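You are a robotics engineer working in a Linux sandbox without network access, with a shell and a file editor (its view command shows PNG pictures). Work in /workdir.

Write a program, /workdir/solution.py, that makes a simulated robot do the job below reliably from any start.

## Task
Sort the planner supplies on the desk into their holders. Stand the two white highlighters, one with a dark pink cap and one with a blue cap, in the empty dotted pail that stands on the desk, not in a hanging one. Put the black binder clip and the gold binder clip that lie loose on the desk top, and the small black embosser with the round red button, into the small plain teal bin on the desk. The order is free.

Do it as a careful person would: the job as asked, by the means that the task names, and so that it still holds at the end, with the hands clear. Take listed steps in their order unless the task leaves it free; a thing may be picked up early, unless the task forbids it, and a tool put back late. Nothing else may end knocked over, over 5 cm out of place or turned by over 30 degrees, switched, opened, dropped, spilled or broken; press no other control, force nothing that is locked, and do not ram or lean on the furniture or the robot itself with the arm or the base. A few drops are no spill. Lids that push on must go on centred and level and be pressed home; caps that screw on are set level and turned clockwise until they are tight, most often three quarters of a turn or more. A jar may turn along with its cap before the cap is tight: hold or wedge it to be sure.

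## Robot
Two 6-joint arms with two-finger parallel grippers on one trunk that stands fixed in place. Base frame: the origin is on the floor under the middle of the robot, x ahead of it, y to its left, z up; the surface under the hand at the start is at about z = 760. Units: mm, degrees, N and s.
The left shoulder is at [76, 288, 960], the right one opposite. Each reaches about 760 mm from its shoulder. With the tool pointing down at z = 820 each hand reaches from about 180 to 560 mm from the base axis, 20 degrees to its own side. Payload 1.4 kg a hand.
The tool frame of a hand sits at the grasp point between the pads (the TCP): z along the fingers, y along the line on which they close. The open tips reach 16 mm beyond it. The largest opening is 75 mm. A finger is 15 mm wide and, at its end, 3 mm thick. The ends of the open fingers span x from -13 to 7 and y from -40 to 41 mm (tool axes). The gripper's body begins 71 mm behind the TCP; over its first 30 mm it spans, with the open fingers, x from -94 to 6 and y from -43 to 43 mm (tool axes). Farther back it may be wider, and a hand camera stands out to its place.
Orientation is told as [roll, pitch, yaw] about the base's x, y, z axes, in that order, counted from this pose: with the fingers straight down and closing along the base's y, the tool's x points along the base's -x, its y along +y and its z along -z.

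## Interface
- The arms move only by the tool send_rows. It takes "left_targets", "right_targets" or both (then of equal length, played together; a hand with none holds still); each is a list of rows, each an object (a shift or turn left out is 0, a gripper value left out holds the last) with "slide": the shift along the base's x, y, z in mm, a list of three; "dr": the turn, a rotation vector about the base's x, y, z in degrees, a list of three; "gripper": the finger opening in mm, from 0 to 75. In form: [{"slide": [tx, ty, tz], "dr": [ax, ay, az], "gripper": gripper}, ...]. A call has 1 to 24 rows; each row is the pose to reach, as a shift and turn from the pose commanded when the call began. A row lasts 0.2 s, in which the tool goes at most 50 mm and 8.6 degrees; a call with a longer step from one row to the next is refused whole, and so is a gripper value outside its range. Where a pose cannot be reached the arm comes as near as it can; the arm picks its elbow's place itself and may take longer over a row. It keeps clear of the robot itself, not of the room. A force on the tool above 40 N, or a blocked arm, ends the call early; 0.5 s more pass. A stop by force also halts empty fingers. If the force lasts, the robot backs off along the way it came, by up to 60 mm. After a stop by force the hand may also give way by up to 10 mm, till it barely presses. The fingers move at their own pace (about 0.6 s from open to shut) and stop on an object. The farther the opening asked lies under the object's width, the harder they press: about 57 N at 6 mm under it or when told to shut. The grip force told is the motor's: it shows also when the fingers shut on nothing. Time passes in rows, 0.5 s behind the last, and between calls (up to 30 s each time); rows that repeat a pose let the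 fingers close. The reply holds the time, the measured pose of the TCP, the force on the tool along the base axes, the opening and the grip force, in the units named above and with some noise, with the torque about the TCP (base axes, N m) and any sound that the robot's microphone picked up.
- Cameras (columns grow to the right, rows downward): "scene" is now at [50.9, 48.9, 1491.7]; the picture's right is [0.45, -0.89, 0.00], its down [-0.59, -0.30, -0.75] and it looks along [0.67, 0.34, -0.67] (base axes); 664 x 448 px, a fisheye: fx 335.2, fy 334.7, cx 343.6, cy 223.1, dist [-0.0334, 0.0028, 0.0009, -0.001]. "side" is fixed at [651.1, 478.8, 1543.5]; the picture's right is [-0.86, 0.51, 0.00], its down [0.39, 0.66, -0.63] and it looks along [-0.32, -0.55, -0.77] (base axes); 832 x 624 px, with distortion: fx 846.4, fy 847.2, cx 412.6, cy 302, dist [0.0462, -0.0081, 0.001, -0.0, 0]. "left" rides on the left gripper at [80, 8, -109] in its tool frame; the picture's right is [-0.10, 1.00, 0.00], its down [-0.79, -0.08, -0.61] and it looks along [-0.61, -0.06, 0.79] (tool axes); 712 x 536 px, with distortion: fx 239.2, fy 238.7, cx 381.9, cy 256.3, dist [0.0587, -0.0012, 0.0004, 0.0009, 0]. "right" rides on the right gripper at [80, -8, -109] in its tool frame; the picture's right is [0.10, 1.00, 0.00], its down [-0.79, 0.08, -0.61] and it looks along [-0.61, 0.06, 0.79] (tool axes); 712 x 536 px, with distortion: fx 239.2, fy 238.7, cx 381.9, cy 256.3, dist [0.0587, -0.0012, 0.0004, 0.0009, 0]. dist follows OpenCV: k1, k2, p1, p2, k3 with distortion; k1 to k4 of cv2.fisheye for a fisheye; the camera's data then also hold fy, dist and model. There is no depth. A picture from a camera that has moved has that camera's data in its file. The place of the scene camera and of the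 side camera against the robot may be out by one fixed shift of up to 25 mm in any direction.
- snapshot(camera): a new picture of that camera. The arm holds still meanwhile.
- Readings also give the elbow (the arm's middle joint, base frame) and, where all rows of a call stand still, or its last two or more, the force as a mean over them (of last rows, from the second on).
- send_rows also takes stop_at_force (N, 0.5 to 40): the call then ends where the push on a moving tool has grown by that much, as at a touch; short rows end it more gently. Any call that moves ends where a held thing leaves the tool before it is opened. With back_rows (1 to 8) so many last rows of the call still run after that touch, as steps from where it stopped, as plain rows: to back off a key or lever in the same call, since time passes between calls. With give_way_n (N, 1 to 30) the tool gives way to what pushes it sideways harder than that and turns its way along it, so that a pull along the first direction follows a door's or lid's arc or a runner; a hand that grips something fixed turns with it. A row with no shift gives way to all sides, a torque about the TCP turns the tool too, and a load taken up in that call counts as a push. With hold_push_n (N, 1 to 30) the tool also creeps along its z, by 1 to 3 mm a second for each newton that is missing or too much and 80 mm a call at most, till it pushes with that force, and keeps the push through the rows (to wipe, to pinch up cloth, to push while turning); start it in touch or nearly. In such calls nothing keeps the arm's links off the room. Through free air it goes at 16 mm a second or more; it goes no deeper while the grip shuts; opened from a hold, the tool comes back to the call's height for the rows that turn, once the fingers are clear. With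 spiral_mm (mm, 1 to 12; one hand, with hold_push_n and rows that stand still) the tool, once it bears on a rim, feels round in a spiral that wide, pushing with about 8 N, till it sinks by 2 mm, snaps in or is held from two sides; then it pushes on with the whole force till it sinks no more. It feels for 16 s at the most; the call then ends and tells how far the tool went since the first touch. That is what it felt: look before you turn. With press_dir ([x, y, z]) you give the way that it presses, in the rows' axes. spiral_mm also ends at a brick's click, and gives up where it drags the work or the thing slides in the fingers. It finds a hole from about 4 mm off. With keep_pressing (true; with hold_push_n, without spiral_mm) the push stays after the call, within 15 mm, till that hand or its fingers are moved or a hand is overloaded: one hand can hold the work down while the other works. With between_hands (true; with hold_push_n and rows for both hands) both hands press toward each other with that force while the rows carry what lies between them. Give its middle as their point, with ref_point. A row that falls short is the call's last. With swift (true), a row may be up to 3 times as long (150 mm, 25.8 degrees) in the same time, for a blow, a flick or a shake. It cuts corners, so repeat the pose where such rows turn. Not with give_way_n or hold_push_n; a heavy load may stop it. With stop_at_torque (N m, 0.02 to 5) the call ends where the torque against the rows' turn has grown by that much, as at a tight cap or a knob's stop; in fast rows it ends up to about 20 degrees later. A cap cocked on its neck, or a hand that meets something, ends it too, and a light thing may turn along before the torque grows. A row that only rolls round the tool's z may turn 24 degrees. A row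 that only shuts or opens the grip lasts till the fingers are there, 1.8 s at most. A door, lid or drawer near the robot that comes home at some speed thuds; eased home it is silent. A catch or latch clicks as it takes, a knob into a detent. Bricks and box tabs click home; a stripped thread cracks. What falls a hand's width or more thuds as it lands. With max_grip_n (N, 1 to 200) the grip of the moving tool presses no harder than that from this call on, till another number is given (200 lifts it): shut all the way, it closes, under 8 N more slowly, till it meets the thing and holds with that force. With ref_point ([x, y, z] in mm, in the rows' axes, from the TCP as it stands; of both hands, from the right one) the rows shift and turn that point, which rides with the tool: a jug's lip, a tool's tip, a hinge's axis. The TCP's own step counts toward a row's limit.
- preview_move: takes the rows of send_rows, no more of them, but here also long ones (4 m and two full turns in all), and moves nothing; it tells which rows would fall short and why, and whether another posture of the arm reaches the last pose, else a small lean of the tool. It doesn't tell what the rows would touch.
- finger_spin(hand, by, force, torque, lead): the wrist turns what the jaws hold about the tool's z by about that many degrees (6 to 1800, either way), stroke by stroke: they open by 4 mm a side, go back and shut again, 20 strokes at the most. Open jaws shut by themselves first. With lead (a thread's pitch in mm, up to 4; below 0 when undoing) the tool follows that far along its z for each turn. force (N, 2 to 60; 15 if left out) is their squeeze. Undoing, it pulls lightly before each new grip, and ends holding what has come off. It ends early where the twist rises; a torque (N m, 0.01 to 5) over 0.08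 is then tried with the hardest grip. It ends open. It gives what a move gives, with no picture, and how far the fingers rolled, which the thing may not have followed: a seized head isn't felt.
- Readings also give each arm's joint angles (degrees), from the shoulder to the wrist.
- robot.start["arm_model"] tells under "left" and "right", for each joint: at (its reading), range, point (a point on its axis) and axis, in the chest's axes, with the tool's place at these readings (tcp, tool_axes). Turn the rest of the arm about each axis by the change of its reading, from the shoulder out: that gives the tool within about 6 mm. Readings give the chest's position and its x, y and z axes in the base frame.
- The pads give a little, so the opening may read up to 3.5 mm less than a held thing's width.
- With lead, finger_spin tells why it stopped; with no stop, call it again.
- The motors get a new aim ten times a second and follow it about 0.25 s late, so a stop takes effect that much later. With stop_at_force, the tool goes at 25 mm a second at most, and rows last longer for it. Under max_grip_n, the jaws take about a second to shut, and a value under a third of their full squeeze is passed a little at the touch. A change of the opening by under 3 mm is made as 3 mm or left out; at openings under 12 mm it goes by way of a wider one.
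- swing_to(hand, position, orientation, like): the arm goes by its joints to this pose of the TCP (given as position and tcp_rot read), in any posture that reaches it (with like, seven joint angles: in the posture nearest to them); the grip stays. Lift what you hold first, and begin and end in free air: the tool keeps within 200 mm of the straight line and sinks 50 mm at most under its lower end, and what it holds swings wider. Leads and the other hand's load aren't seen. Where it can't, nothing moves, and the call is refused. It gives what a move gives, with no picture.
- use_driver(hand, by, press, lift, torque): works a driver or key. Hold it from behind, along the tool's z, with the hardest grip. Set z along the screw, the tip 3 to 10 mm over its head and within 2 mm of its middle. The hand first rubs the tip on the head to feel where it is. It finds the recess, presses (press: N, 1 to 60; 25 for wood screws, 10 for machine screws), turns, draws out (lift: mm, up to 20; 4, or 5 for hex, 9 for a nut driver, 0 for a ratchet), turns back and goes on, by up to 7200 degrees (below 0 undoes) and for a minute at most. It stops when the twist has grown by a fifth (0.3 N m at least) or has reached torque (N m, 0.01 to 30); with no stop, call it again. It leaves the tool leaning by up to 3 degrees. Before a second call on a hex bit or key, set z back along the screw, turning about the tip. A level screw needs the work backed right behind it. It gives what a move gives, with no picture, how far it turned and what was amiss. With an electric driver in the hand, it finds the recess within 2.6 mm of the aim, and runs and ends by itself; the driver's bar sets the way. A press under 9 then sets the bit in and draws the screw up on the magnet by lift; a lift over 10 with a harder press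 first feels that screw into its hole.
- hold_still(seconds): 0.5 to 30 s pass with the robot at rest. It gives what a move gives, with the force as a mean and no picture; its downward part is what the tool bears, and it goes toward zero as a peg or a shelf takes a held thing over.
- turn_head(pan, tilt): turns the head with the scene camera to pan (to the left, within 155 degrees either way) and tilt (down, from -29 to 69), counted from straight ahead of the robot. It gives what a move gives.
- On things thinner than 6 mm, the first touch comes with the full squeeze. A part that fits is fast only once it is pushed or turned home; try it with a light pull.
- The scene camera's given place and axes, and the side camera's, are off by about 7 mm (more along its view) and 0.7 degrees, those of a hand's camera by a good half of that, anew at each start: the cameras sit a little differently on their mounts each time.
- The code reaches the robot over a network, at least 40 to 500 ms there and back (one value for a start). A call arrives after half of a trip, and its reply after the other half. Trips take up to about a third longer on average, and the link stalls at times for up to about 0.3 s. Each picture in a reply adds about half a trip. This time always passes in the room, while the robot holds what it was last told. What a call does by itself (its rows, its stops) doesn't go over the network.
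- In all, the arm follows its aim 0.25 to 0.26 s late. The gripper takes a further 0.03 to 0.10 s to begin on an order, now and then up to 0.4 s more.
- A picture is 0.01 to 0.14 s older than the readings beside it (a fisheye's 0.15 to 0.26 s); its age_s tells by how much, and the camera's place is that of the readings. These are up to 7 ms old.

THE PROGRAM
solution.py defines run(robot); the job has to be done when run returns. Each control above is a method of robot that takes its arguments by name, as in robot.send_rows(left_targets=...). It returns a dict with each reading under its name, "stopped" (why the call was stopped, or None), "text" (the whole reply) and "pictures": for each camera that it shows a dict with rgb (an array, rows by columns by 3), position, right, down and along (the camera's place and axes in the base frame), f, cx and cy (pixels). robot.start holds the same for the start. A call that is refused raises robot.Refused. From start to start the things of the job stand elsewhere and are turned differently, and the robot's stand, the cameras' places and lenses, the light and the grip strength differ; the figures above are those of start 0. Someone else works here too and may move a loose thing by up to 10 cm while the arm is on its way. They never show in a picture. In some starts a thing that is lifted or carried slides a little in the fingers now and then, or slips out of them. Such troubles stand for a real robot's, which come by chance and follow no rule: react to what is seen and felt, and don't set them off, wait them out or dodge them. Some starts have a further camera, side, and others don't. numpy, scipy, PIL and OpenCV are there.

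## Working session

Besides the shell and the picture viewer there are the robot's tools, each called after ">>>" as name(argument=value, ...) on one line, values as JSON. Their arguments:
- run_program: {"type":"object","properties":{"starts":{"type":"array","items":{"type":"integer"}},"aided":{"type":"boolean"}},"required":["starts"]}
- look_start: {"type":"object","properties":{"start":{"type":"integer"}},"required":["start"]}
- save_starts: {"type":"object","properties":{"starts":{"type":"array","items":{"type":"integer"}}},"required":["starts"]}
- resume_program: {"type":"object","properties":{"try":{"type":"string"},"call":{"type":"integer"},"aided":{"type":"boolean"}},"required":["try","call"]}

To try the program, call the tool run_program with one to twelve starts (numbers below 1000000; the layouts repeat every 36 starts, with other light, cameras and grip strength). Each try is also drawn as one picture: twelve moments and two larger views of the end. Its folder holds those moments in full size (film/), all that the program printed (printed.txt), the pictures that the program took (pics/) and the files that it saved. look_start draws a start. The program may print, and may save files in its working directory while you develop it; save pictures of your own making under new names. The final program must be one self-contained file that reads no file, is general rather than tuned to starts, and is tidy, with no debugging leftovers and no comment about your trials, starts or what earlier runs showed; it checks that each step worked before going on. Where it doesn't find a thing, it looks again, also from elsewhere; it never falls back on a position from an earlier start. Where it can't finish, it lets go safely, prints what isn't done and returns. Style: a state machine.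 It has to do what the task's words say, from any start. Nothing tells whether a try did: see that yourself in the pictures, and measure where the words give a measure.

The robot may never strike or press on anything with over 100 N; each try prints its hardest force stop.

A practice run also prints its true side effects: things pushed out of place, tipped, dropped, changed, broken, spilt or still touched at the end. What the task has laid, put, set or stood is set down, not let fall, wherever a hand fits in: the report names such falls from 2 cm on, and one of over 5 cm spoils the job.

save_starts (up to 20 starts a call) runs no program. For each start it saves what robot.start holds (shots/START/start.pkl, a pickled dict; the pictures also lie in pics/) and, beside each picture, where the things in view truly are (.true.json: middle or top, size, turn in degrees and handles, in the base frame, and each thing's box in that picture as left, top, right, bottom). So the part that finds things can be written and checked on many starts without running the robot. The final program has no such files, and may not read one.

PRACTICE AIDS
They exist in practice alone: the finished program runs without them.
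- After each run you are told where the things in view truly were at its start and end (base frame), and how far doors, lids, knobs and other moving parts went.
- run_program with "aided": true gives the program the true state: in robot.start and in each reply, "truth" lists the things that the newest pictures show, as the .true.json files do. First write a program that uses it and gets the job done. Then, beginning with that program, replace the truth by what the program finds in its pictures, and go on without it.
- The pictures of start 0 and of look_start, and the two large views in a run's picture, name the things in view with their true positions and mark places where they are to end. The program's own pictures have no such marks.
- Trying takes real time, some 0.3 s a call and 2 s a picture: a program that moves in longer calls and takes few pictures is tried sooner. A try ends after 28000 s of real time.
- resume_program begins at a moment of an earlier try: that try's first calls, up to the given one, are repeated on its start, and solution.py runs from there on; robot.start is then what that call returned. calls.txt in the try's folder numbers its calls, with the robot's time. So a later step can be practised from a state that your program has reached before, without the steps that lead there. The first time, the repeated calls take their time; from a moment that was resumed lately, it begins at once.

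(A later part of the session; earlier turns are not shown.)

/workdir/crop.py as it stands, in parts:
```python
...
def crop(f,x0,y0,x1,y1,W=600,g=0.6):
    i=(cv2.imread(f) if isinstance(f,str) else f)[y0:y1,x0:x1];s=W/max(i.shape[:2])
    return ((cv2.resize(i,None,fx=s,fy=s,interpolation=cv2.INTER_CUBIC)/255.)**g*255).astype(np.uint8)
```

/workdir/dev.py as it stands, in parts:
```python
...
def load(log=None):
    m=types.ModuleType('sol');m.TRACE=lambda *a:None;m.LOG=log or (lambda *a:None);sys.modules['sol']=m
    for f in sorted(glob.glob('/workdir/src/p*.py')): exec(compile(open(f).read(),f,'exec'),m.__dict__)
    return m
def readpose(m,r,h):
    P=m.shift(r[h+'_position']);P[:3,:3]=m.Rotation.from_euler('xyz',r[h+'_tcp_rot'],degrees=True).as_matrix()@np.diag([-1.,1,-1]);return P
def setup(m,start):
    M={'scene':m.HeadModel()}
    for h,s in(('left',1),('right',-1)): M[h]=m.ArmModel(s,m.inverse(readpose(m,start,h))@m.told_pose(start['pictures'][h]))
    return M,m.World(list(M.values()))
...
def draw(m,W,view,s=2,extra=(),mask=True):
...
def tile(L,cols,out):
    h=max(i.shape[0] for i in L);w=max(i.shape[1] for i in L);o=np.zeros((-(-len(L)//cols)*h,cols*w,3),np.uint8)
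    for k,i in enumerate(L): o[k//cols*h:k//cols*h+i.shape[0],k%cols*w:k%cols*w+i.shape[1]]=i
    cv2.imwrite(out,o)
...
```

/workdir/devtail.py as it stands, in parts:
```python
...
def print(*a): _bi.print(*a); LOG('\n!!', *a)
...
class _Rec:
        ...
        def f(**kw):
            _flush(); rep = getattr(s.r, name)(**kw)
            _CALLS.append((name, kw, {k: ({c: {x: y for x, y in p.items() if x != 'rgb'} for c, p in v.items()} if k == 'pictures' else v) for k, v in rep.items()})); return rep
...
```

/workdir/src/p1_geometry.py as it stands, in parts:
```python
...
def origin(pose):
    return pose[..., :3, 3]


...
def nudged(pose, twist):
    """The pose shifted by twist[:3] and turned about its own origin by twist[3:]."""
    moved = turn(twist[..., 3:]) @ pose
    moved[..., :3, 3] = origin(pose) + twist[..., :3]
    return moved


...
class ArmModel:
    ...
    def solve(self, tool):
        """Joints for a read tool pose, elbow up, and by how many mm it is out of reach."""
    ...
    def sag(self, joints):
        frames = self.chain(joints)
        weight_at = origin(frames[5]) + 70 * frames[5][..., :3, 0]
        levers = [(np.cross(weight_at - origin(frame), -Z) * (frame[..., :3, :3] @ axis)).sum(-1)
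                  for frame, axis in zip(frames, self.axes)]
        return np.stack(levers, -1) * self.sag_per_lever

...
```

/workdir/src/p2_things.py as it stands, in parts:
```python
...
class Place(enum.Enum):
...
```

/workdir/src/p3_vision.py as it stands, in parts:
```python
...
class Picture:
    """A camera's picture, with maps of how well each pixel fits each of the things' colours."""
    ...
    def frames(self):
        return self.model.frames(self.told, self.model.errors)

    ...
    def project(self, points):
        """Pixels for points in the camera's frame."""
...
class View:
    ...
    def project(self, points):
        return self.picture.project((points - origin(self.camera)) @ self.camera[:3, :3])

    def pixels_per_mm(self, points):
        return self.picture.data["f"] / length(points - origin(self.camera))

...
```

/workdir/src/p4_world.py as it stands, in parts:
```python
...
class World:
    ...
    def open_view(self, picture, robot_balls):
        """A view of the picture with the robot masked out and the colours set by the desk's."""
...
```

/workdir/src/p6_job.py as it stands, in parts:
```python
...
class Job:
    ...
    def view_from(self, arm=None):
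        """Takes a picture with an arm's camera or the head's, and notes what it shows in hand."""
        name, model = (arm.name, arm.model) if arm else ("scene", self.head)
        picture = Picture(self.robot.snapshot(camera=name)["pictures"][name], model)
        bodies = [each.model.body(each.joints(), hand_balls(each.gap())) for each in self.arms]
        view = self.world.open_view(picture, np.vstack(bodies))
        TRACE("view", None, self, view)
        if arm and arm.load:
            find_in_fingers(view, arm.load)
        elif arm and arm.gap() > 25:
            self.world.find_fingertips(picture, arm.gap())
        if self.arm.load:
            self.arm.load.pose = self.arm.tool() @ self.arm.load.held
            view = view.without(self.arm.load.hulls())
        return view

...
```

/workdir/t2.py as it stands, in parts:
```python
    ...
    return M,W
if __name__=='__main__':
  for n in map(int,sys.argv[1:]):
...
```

```bash
cd /workdir && sed -n 397,497p runs/008_start16/dev.txt | cut -c1-230
```

```text
== CHOOSE pink highlighter left errands embosser bin [2.3, 2.2, 2.2, 2.0]
== APPROACH embosser right
    294 r t528 n14 at[ 390.4 -335.2 1038. ] lag[-1.6 -0.9 -2.9] F[-5 -2 -5] g70.7
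    295 r t531 n14 at[600.2  26.9 879.3] lag[-1.  -0.8  2.9] F[-10 -10   0] g70.7
  pic 296 right: tips 0.71 embos 1.14 plant 0.84 cost 0.5 0.43 [-1.51  0.86 -0.06  0.    4.01  0.33 25.8 ]
    297 r t533 n4 at[598.5  27.2 877. ] lag[-0.8  1.6  4.1] F[6 6 1] g70.7 err[0.3 2.3 1. ]
    298 r t535 n4 at[601.8  22.8 861.6] lag[-1.9  0.7  3.9] F[-6 -4  0] g70.7 err[-1.3 -1.  -0.2]
    299 r t536 n5 at[611.8  22.5 840.6] lag[-1.5  1.5  7.6] F[0 0 2] g70.7 err[0.3 0.6 3.6]
  pic 300 right: tips 0.35 embos 1.09 plant 0.96 cost 0.43 0.43 [-1.51  0.86 -0.06  0.    4.01  0.33 25.8 ]
    301 r t538 n4 at[611.8  20.8 838. ] lag[-1.4  0.7  8.6] F[-3 -2  1] g70.7 err[ 0.1 -0.9  0.9]
    302 r t540 n5 at[618.5  17.9 810.9] lag[-2.2 -1.   6. ] F[-7 -4  2] g70.7 err[-1.2 -2.1 -2.8]
    303 r t542 n4 at[624.7  20.9 805.1] lag[0.1 0.6 6. ] F[-6 -4  1] g70.7 err[ 2.1  1.5 -0.1]
    304 r t543 n4 at[622.3  18.7 802.2] lag[-0.2 -0.   3. ] F[-12  -9   1] g70.7 err[-0.3 -0.7 -3. ]
    305 r t545 n4 at[624.   19.9 805. ] lag[1.2 0.5 3. ] F[-3 -2  1] g70.7 err[ 1.4  0.5 -0.2]
  pic 306 right: tips 0.15 embos 0.77 plant 0.66/0.73(14) cost 0.43 0.43 [-1.51  0.86 -0.06  0.    4.01  0.33 25.8 ]
== GRIP embosser right
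    307 r t547 n2 at[624.   20.7 805.6] lag[0.8 0.6 2.2] F[3 2 1] g44.4
== LIFT embosser right
    308 r t549 n7 at[592.1  19.1 851. ] lag[ -5.4  -5.1 -22.8] F[-3 -4 -4] g44.4 err[ -6.2  -5.7 -25. ]
  pic 309 right: held:embos 0.55>0.74 [-0.3 -1.5 -1.9  2.9  4.   0.8] plant 0.73
== CARRY embosser right cost 1.5 [  0.27   0.12  -0.01 -12.97   0.13  33.37   0.     0.  ]
    310 r t553 n12 at[472.9 204.7 921.6] lag[ -2.7  -4.5 -14. ] F[4 2 0] g44.4
== LOWER embosser right
  pic 311 right: held:embos 0.78>0.85 [-1.9  0.1  7.1 -1.1 -1.2 -0.7] bin 0.95 plant 0.89 cost 1.5 1.48 [  0.26   0.11  -0.   -12.34  -0.87  33.82   0.     0.  ]
    312 r t555 n4 at[474.1 203.2 934.6] lag[ -2.9  -4.8 -18.3] F[ 5  6 -1] g44.4 err[-0.6 -0.7 -4.2]
    313 r t556 n4 at[474.9 205.3 924.4] lag[ -3.   -3.8 -14.8] F[8 8 1] g44.4 err[0.2 1.4 3.6]
    314 r t558 n5 at[474.  204.5 894.6] lag[-4.  -3.6 -9.4] F[3 5 0] g44.4 err[-0.6  0.6  5.3]
  pic 315 right: held:embos 0.89>0.91 [-0.3  0.1  0.9  0.  -0.   0.2] bin 0.90 plant 0.52/0.21 cost 1.48 1.48 [  0.26   0.11  -0.   -12.34  -0.87  33.82   0.     0.  ]
    316 r t560 n4 at[474.7 203.1 890.9] lag[-3.6 -3.6 -8.2] F[2 2 0] g44.4 err[ 0.4 -0.   1.2]
    317 r t562 n5 at[475.5 203.7 868.3] lag[-2.7 -3.4  0.3] F[ 0 -1  1] g44.4 err[1.2 0.6 8.3]
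    318 r t563 n4 at[474.2 203.1 849.1] lag[-2.6 -3.3  0.3] F[-4 -5 -1] g44.4 err[-0.1 -0.  -0.1]
  pic 319 right: held:embos 0.41>0.72 [-1.3  1.3 -9.   1.5 22.7  1. ] bin 0.68 plant 1.06
    320 r t566 n8 at[474.2 203.  913.7] lag[ -3.   -4.2 -24.7] F[ 0  1 -4] g44.4 err[ -0.4  -0.9 -25.1]
== CARRY embosser right cost 1.63 [  0.28   0.1   -0.08 -13.63   1.46  34.49   0.     0.  ]
    321 r t568 n5 at[466.4 192.8 910.9] lag[ -2.3  -3.7 -20.3] F[ 6  6 -2] g44.4
== LOWER embosser right
  pic 322 right: held:embos 0.45>0.75 [  1.4   0.5   0.4  -5.2 -28.1  -1.4] bin 0.76 plant 0.72
== CARRY embosser right cost 1.37 [  0.23   0.06   0.12 -13.15   0.19  31.7    0.     0.  ]
    323 r t571 n7 at[469.3 206.7 914.4] lag[ -5.1  -2.8 -18.6] F[-7 -9 -4] g44.4
== LOWER embosser right
  pic 324 right: held:embos 0.83>0.90 [-1.6 -0.   4.2  0.2 -1.9  0.1] bin 0.92 plant 0.67/0.26 cost 1.37 1.34 [  0.21   0.07   0.12 -12.76  -0.34  31.62   0.     0.  ]
    325 r t573 n4 at[473.9 206.9 939. ] lag[ -4.8  -2.3 -14.1] F[-2 -1 -2] g44.4 err[-0.1  0.   4.5]
    326 r t574 n4 at[474.6 206.7 923.3] lag[-4.7 -3.  -7.2] F[1 0 1] g44.4 err[ 0.5 -0.3  6.8]
    327 r t576 n6 at[475.3 207.1 889.3] lag[-3.8 -3.1 -2.8] F[-3 -1 -1] g44.4 err[1.2 0.2 4.3]
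  pic 328 right: held:embos 0.81>0.80 [-0.1 -0.1  0.  -0.4 -0.3  0.3] bin 0.84 plant 0.61/0.24 cost 1.34 1.35 [  0.21   0.07   0.12 -12.76  -0.34  31.62   0.     0.  ]
    329 r t578 n4 at[475.2 207.1 885.5] lag[-2.2 -3.4 -2.1] F[1 1 0] g44.4 err[ 1.5 -0.3  0.5]
    330 r t580 n5 at[473.3 206.9 857.7] lag[-2.5 -3.8  0.4] F[2 2 1] g44.4 err[-0.4 -0.4  2.4]
    331 r t581 n4 at[473.5 207.7 845.5] lag[-2.5 -3.3  1.5] F[1 1 1] g44.4 err[-0.1  0.4  0.9]
  pic 332 right: held:embos 0.33>0.63 [-7.3  1.5  5.8  2.2 26.4  0.3] bin 0.73 plant 1.06
    333 r t584 n8 at[475.1 205.6 910.7] lag[ -1.6  -4.8 -22.4] F[ 6  7 -2] g44.4 err[  1.   -1.3 -23.8]
== CARRY embosser right cost 1.72 [ 0.2   0.1  -0.12 11.25  1.23 35.97  0.    0.  ]
    334 r t586 n4 at[473.4 206.9 911.8] lag[ -3.2  -2.4 -20.6] F[ 8  9 -2] g44.4
== LOWER embosser right
  pic 335 right: held:embos 0.24>0.70 [ 15.5  -1.7 -10.9  -1.3  20.    1.7] bin 0.68 plant 0.87
== CARRY embosser right cost 84.23 [ -0.95   0.     0.    60.   120.     1.     0.     0.  ]
    336 r t591 n18 at[432.1 -38.7 860.8] lag[ 0.  -2.9  1.5] F[-2 -3  3] g44.4
== LOWER embosser right
  pic 337 right: held:embos 0.53>0.54 [-0.3  0.   1.6 -0.3 -0.4 -0.4] pail 1.17 plant 0.93(17) cost 84.23 79.37 [ -1.01   0.     0.    60.   120.     1.     0.     0.  ]
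    338 r t594 n4 at[429.6 -37.2 858.2] lag[-1.6 -6.1  0.8] F[-2 -4  5] g44.4 err[-1.8 -3.2 -1. ]
    339 r t595 n4 at[428.1 -36.3 854.6] lag[-4.6 -8.  -4.5] F[0 0 8] g44.4 err[-3.3 -2.3 -4.6]
    340 r t596 n4 at[428.1 -38.9 854.9] lag[ -7.5 -12.6  -9.8] F[-1 -2  8] g44.4 err[-3.3 -4.9 -4.2]
    341 r t598 n4 at[427.3 -40.4 854.7] lag[-11.  -18.5  -3.3] F[ -8 -10  14] g44.4 err[-4.1 -6.4  7.6]
    342 r t600 n5 at[424.4 -43.5 858.1] lag[-16.7 -26.9  27.8] F[-1 -1  2] g44.4 ## stopped: stopped in row 5 (right hand): the force on the tool passed its limit at 40 N (the readings are from after the stop); the commanded pose 
!! lower: stopped in row 5 (right hand): the force on the tool passed its limit at 40 N (the readings are from after the stop); the commanded pose is now the measured one
== RECOVER embosser right
    343 r t601 n4 at[425.9 -39.5 842.6] lag[ -5.5  -5.5 -17. ] F[-3 -1  3] g44.4 ## stops so far: 1, the hardest at 40 N err[ -5.5  -5.5 -16.6]
  pic 344 scene: bin 1.01 pail 0.96 plant 0.63/0.45 tape 1.28
== CARRY embosser right cost 84.53 [ -0.99   0.     0.   210.74  98.39   1.     0.     0.  ]
    345 r t606 n13 at[ 485.8 -169.1  862.3] lag[0.2 1.4 3.2] F[-1 -4 11] g44.4 ## stops so far: 1, the hardest at 40 N
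== LOWER embosser right
  pic 346 right: held:embos 0.35>0.68 [ -3.7  -1.7   4.9   3.1 -21.5  -1.2] pail 0.86
== CARRY embosser right cost 1.46 [  0.28   0.12  -0.08 -11.93  -1.17  33.51   0.     0.  ]
    347 r t613 n23 at[471.6 197.5 926.2] lag[  0.6   0.7 -11.7] F[-6 -6 -1] g44.4 ## stops so far: 1, the hardest at 40 N
== LOWER embosser right
  pic 348 right: held:embos 0.86>0.87 [  5.1   2.2 -10.9   0.6  -2.9   1.5] bin 0.58 plant 0.32/0.20 cost 1.46 1.48 [  0.31   0.12  -0.08 -12.06  -1.24  33.69   0.     0.  ]
    349 r t615 n4 at[479.1 209.6 940.7] lag[ 1.2  0.3 -9.7] F[-10 -10  -3] g44.4 ## stops so far: 1, the hardest at 40 N err[ 0.8 -0.1  2.4]
    350 r t616 n4 at[479.  210.1 924.7] lag[ 1.9  0.5 -5.3] F[3 3 1] g44.4 ## stops so far: 1, the hardest at 40 N err[0.8 0.3 4.5]
    351 r t618 n5 at[478.7 210.3 891.4] lag[ 2.5  1.3 -2.9] F[0 0 2] g44.4 ## stops so far: 1, the hardest at 40 N err[0.5 0.5 2.6]
  pic 352 right: held:embos 0.79>0.87 [ 1.4  0.4 -4.6 -1.6  0.9  0.1] bin 0.88 plant 0.54/0.17 cost 1.48 1.49 [  0.31   0.12  -0.08 -12.06  -1.24  33.69   0.     0.  ]
    353 r t620 n4 at[478.8 211.2 885.3] lag[ 2.1 -0.7 -5.7] F[1 0 1] g44.4 ## stops so far: 1, the hardest at 40 N err[-0.7 -2.2 -2.6]
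    354 r t622 n5 at[479.1 215.2 860.5] lag[ 1.7  1.1 -3.6] F[0 0 0] g44.4 ## stops so far: 1, the hardest at 40 N err[-0.4  1.8  2.3]
    355 r t623 n4 at[479.6 214.1 847.1] lag[ 1.9  1.8 -3.9] F[-2 -2  3] g44.4 ## stops so far: 1, the hardest at 40 N err[ 0.1  0.7 -0.2]
  pic 356 right: held:embos 0.42>0.42 [-10.1   1.6  12.6   1.5  -4.5   1.9] bin 0.74 plant 0.34/0.23 cost 1.49 1.49 [  0.31   0.12  -0.08 -12.06  -1.24  33.69   0.     0.  ]
== RELEASE embosser right
    357 r t625 n2 at[478.2 214.2 846.5] lag[ 1.4  2.2 -4. ] F[-1 -2  1] g53.3 ## stops so far: 1, the hardest at 40 N
    358 r t627 n8 at[477.9 212.  924. ] lag[  0.7   4.  -17. ] F[-2 -2 -2] g53.3 ## stops so far: 1, the hardest at 40 N err[ -0.3   2.2 -14.2]
== VERIFY embosser right
    359 r t629 n7 at[410.4 138.4 947.6] lag[ 5.4  4.6 -4.4] F[6 7 2] g75.1 ## stops so far: 1, the hardest at 40 N
  pic 360 right: tips 0.02 bin 0.78 plant 0.41/0.19 tape 0.51/0.62 inside:embos 0.92
== SURVEY embosser right
    361 r t634 n14 at[ 388.9 -298.5 1036.8] lag[ 3.4  4.9 -4.9] F[2 1 3] g75.1 ## stops so far: 1, the hardest at 40 N
    362 r t637 n14 at[ 113.  -602.8 1019. ] lag[ 2.9  9.  -8.6] F[ 1  4 -3] g75.1 ## stops so far: 1, the hardest at 40 N
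  pic 363 scene: bin 0.60/0.34 pail 1.03 plant 0.88 tape 1.37desk [327.26 145.33] 0.1 -1.78
== CHOOSE embosser right
== FINISH embosser right
!! Done: the gold clip is in the bin.
!! Done: the black clip is in the bin.
!! The blue highlighter was put in the pail, but is not seen there.
!! Not done: the pink highlighter is not in the pail.
!! Done: the embosser is in the bin.
!! real 901 cpu 74 calls 363 pics 116
```

```bash
cd /workdir && ls runs/008_start16/pics | head -8 && ls runs/008_start16/pics | wc -l && cat > rv.py <<'EOF'
"""rv.py RUN pic... : overlays (magenta before, yellow after)"""
import sys,glob,pickle,os
from dev import *
class Run:
    def __init__(s,name,m):
        s.dir=sorted(glob.glob(f'/workdir/runs/{name}*'))[-1] if not os.path.isdir(f'/workdir/runs/{name}') else f'/workdir/runs/{name}';s.m=m
        s.start,s.calls,s.snaps=pickle.load(open(s.dir+'/dev.pkl','rb'))
        fs=sorted(f for f in glob.glob(s.dir+'/pics/*') if not f.endswith('json') and not os.path.basename(f).startswith('000'))
        ks=[k for k,c in enumerate(s.calls) if c[0]=='snapshot'];s.files=dict(zip(ks,fs))
        s.by={x['k']+1:x for x in s.snaps}
    def world(s,n,when='before'):
        m=s.m;M,W=setup(m,s.start);st=s.by[n][when]
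        for x,e,c in zip(W.models,st['errors'],st['colours']):
            x.errors=e.copy()
            if c is not None: W.desk_colours[x]=c
        W.covariance=st['cov'].copy();W.desk=st['desk']
        for t,(pl,P,h,v) in zip(W.things,st['things']): t.place,t.pose,t.held,t.turn_votes=m.Place[pl],P.copy(),h,v.copy()
        return M,W
    def view(s,n,when='before'):
        M,W=s.world(n,when);c=s.calls[n-1];cam=c[1]['camera']
        d=dict(c[2]['pictures'][cam]);d['rgb']=cv2.imread(s.files[n-1])[...,::-1].copy()
        return M,W,W.open_view(s.m.Picture(d,M[cam]),s.by[n]['bodies'])
    def truth(s,n): return s.calls[n-1][2].get('truth',[])
if __name__=='__main__':
    m=load();R=Run(sys.argv[1],m);L=[];sc=float(os.environ.get('S',1));crop=eval(os.environ.get('C','None'))
    for n in map(int,sys.argv[2:]):
        _,W0=R.world(n);M,W,v=R.view(n,'after')
        for w in(W0,W):
            for t in w.things:
                if t.place==m.Place.HAND and v.picture.model is not M['scene']: t.pose=v.picture.frames()[0]@t.held
        ex=[(t.shape,t.pose) for t in W0.things if t.place==m.Place.HAND]
        if os.environ.get('RAW'): W.things=[];ex=[]
        im=draw(m,W,v,sc,ex,mask=not os.environ.get('RAW'))
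        if crop: im=im[int(crop[1]*sc):int(crop[3]*sc),int(crop[0]*sc):int(crop[2]*sc)].copy()
        cv2.putText(im,str(n),(4,18),0,.6,(0,255,0),2);L.append(im)
    tile(L,int(os.environ.get('N',2)),'/workdir/v/a.png')
EOF
export OMP_NUM_THREADS=1; python3 rv.py 008 104 106 110 113 117 123
```

```text
000_left.json
000_left.png
000_right.json
000_right.png
000_scene.json
000_scene.png
000_side.json
000_side.png
240
```

View /workdir/v/a.png

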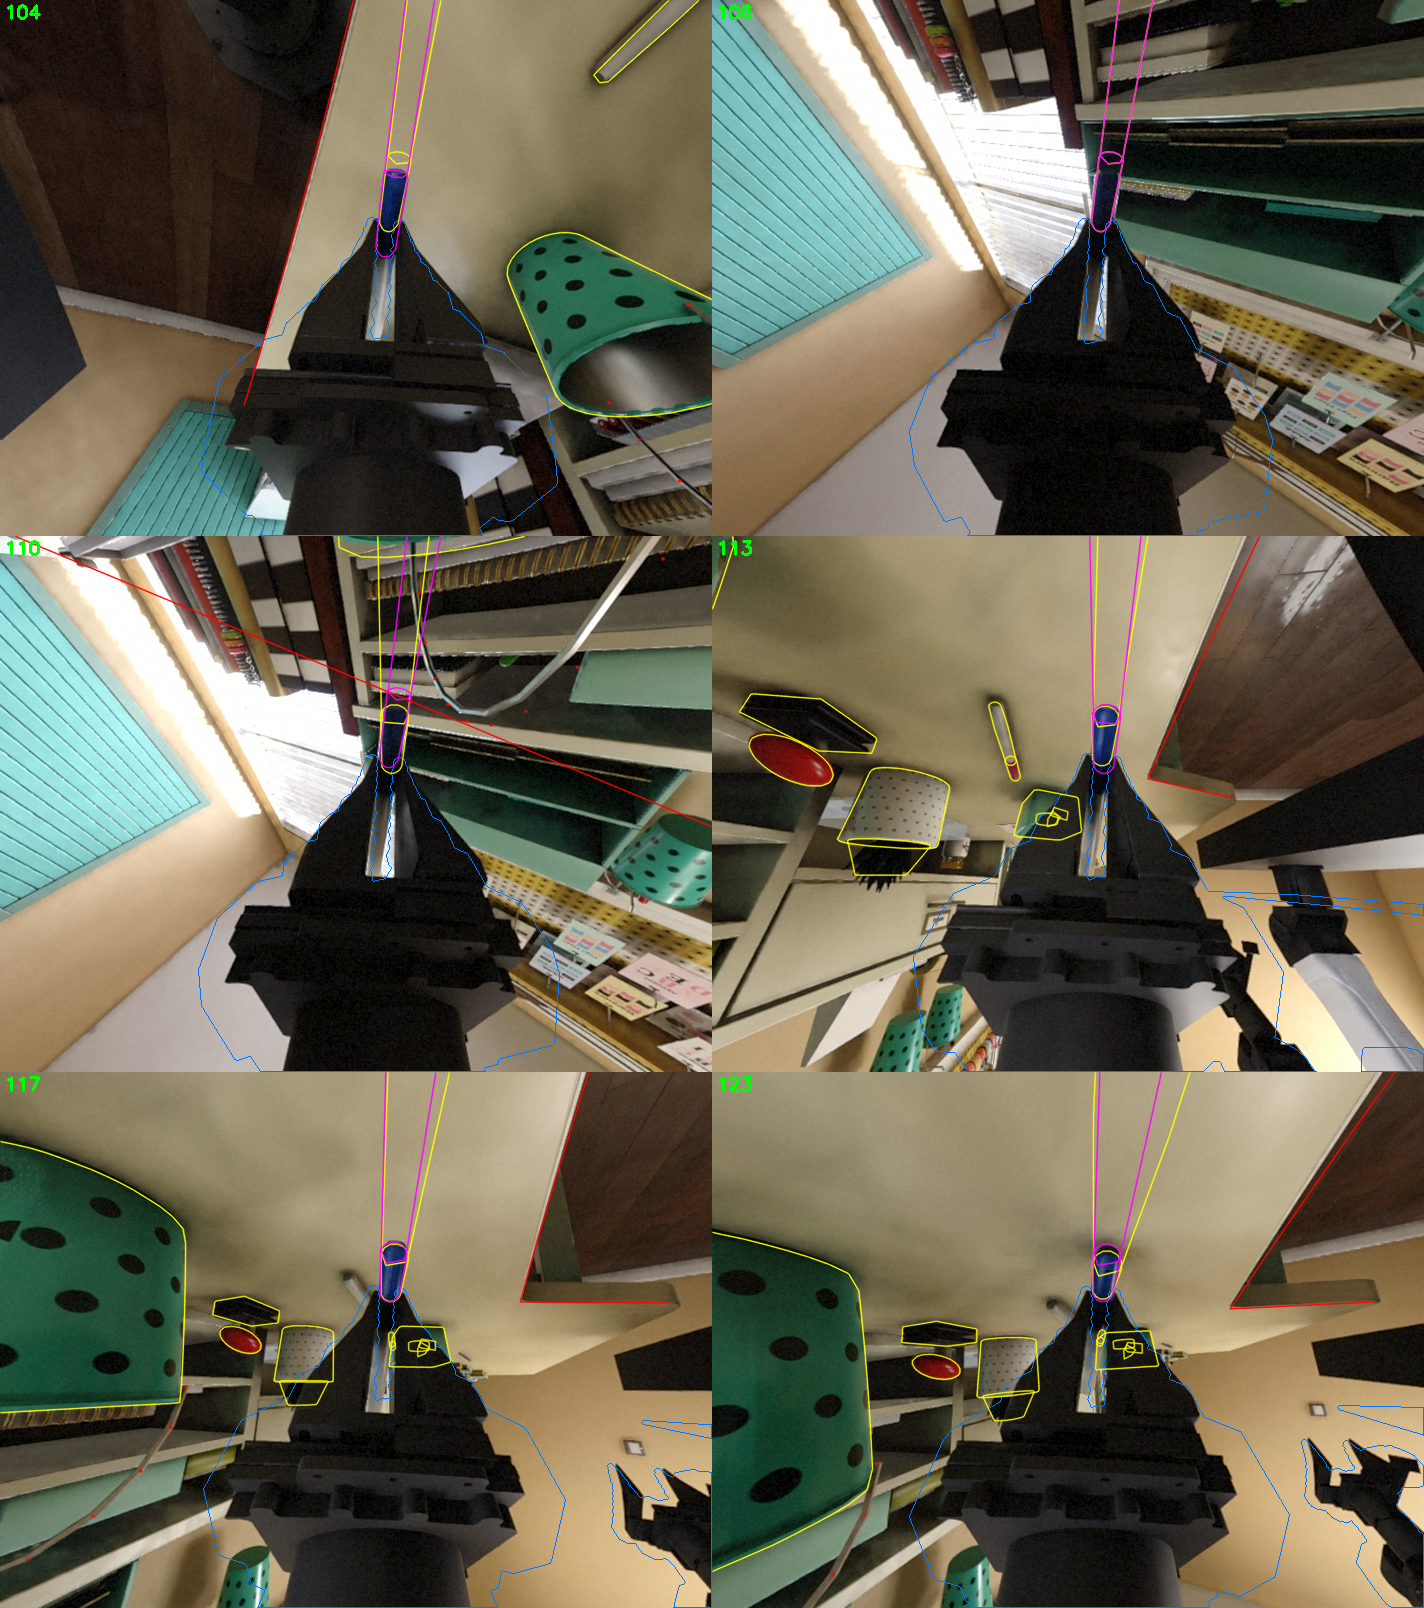

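```bash
cd /workdir && export OMP_NUM_THREADS=1; python3 rv.py 008 4 6 17 23 87 91
```

```text
(no output)
```

View /workdir/v/a.png

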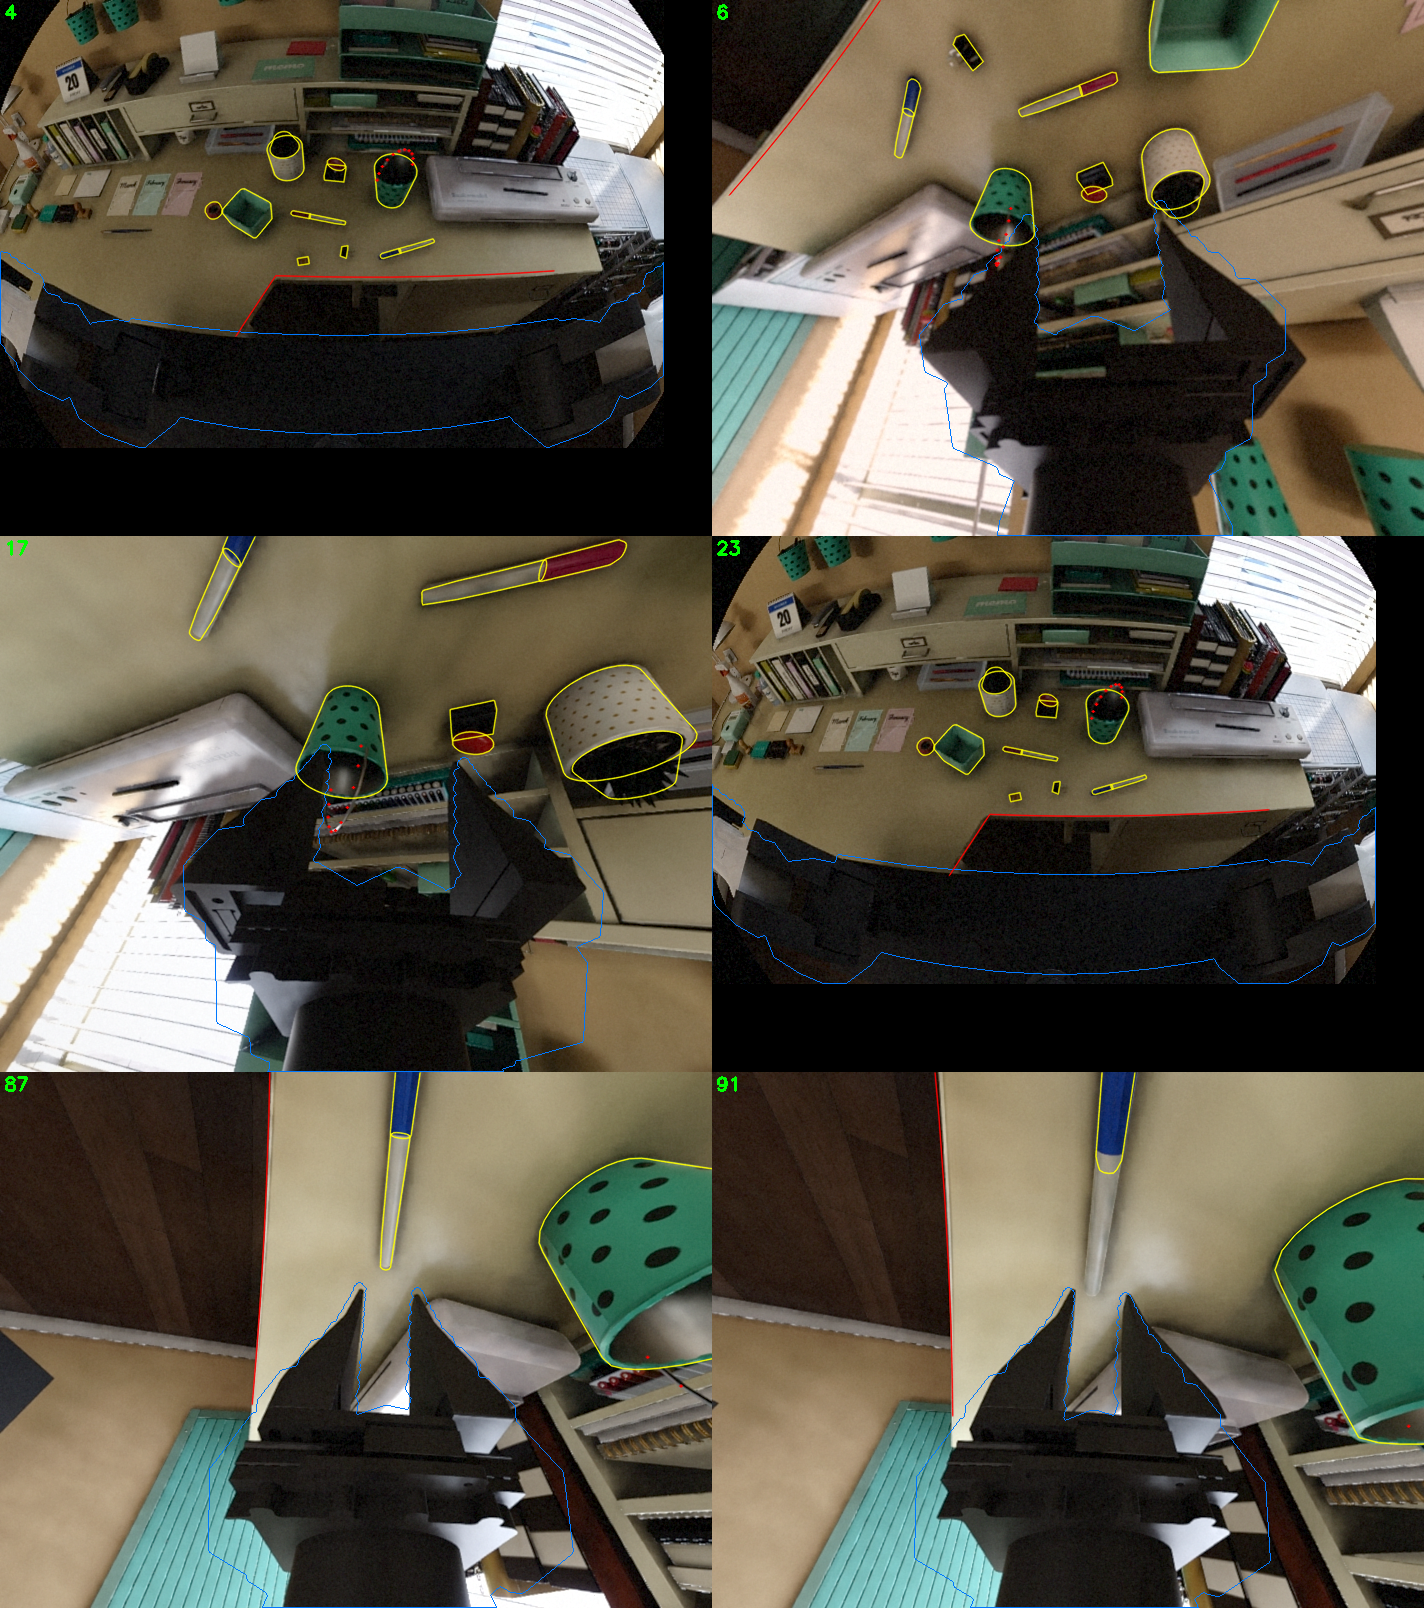

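```bash
cd /workdir && export OMP_NUM_THREADS=1; S=0.7 N=3 python3 rv.py 008 143 150 174 181 183 185 311 319 360
```

```text
(no output)
```

View /workdir/v/a.png

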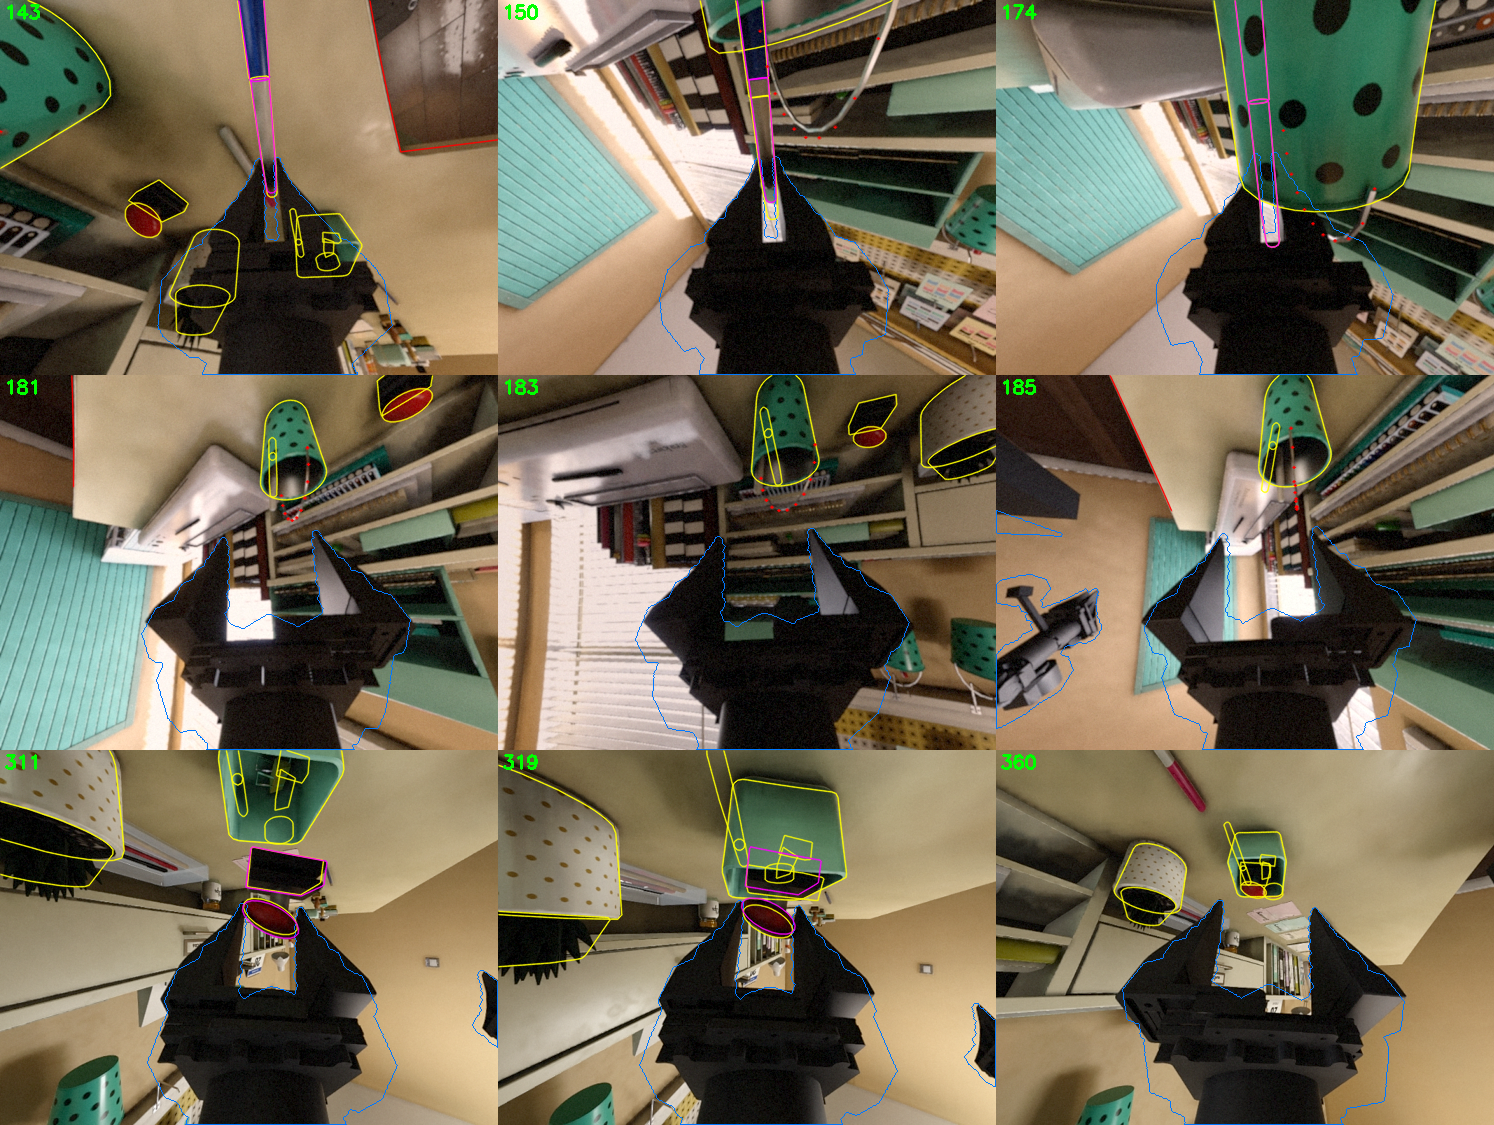

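```bash
cd /workdir && export OMP_NUM_THREADS=1; cat > zoom.py <<'EOF'
"""zoom.py RUN thing pic... : crops round a thing"""
from rv import *
m=load();R=Run(sys.argv[1],m);L=[];rad=float(os.environ.get('R',100));Z=float(os.environ.get('Z',60));size=int(os.environ.get('P',380))
for n in map(int,sys.argv[3:]):
    M,W,v=R.view(n,'after');t=[t for t in W.things if t.name.startswith(sys.argv[2])][0]
    if t.place==m.Place.HAND: t.pose=v.picture.frames()[0]@t.held
    c=m.origin(t.pose)+[0,0,Z];p=v.project(c[None])[0];r=rad*v.pixels_per_mm(c);s=size/2/r
    if os.environ.get('RAW'): im=cv2.resize((255*(v.picture.data['rgb']/255)**.55).astype(np.uint8)[...,::-1],None,fx=s,fy=s,interpolation=cv2.INTER_CUBIC)
    else: im=draw(m,W,v,s)
    im=cv2.getRectSubPix(im,(size,size),tuple((p+.5)*s));cv2.putText(im,str(n),(4,18),0,.6,(0,255,0),2);L.append(im)
tile(L,int(os.environ.get('N',4)),'/workdir/v/a.png')
EOF
RAW=1 Z=90 python3 zoom.py 008 pail 181 183 185 188; cp v/a.png v/b.png;  RAW=1 Z=30 R=70 python3 zoom.py 008 bin 48 83 85 363; python3 -c "
import cv2,numpy as np
cv2.imwrite('v/a.png',np.vstack([cv2.imread('v/b.png'),cv2.imread('v/a.png')]))"
cat > lag.py <<'EOF'
from rv import *
m=load();R=Run(sys.argv[1],m);M,W=setup(m,R.start)
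cmd={h:readpose(m,R.start,h) for h in('left','right')};rows=[]
for name,kw,rep in R.calls:
    if name!='send_rows': continue
    h='left' if 'left_targets' in kw else 'right';T=np.array([r['slide']+list(np.radians(r['dr'])) for r in kw[h+'_targets']])
    P=m.nudged(cmd[h],T);q=M[h].solve(np.concatenate([cmd[h][None],P]))[0];cmd[h]=P[-1];got=readpose(m,rep,h)
    if rep['stopped'] or 'out of reach' in rep['text']: cmd[h]=got;continue
    qa=M[h].solve(got)[0]
    # direction of the last 3 deg of each joint's command
    d=np.zeros(6)
    for j in range(6):
        far=np.flatnonzero(abs(q[:,j]-q[-1,j])>3*m.DEG)
        if len(far): d[j]=np.sign(q[-1,j]-q[far[-1],j])
    rows.append((h,d,(q[-1]-qa)/m.DEG,M[h].sag(qa)/np.maximum(M[h].sag_per_lever,1e-9)))
np.set_printoptions(precision=2)
for h in('left','right'):
  for j in range(6):
    out=f'{h} j{j}'
    for s in(1,-1):
        a=np.array([(r[2][j],r[3][j]) for r in rows if r[0]==h and r[1][j]==s])
        out+=f' | dir{s:+d} n{len(a)} q{np.percentile(a[:,0],[5,25,50,75,95])} corr {np.corrcoef(a.T)[0,1] if a[:,1].std()>0 else 0:.2f}'
    print(out)
EOF
python3 lag.py 008
```

```text
left j0 | dir+1 n26 q[-0.13  0.12  0.2   0.26  0.65] corr 0.00 | dir-1 n13 q[-0.24 -0.21 -0.18 -0.12 -0.03] corr 0.00
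left j1 | dir+1 n26 q[0.3  0.51 0.68 0.89 1.02] corr -0.07 | dir-1 n27 q[-1.29 -0.97 -0.66 -0.24  0.22] corr -0.54
left j2 | dir+1 n38 q[-0.17  0.11  0.31  0.66  1.22] corr -0.10 | dir-1 n36 q[-1.42 -0.72 -0.61 -0.4   0.5 ] corr -0.05
left j3 | dir+1 n37 q[-0.31  0.17  0.37  0.49  0.84] corr 0.08 | dir-1 n54 q[-1.15 -0.77 -0.4  -0.14  0.04] corr -0.52
left j4 | dir+1 n19 q[-0.63 -0.2   0.05  0.26  0.5 ] corr -0.44 | dir-1 n17 q[-0.54 -0.47 -0.3  -0.21 -0.09] corr -0.00
left j5 | dir+1 n23 q[0.14 0.26 0.41 0.46 0.6 ] corr 0.00 | dir-1 n19 q[-0.54 -0.48 -0.39 -0.25 -0.14] corr 0.00
right j0 | dir+1 n12 q[-0.15  0.04  0.22  0.27  0.57] corr 0.00 | dir-1 n10 q[-0.17 -0.09  0.04  0.14  0.43] corr 0.00
right j1 | dir+1 n22 q[-1.86  0.54  0.77  0.94  1.36] corr -0.50 | dir-1 n15 q[-2.02 -1.34 -0.84 -0.62 -0.45] corr -0.77
right j2 | dir+1 n16 q[-0.78 -0.12  0.28  0.58  2.07] corr 0.14 | dir-1 n26 q[-1.45 -0.89 -0.52 -0.24  2.07] corr 0.09
right j3 | dir+1 n22 q[-1.05 -0.36 -0.06  0.31  0.58] corr -0.72 | dir-1 n36 q[-4.32 -1.75 -0.84 -0.34  0.3 ] corr -0.09
right j4 | dir+1 n9 q[-0.6   0.27  0.41  0.52  0.68] corr -0.15 | dir-1 n14 q[-0.93 -0.48 -0.35 -0.18  0.11] corr -0.01
right j5 | dir+1 n11 q[-1.39  0.22  0.48  0.54  0.62] corr 0.00 | dir-1 n9 q[-2.6  -0.65 -0.27 -0.09 -0.03] corr 0.00
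```

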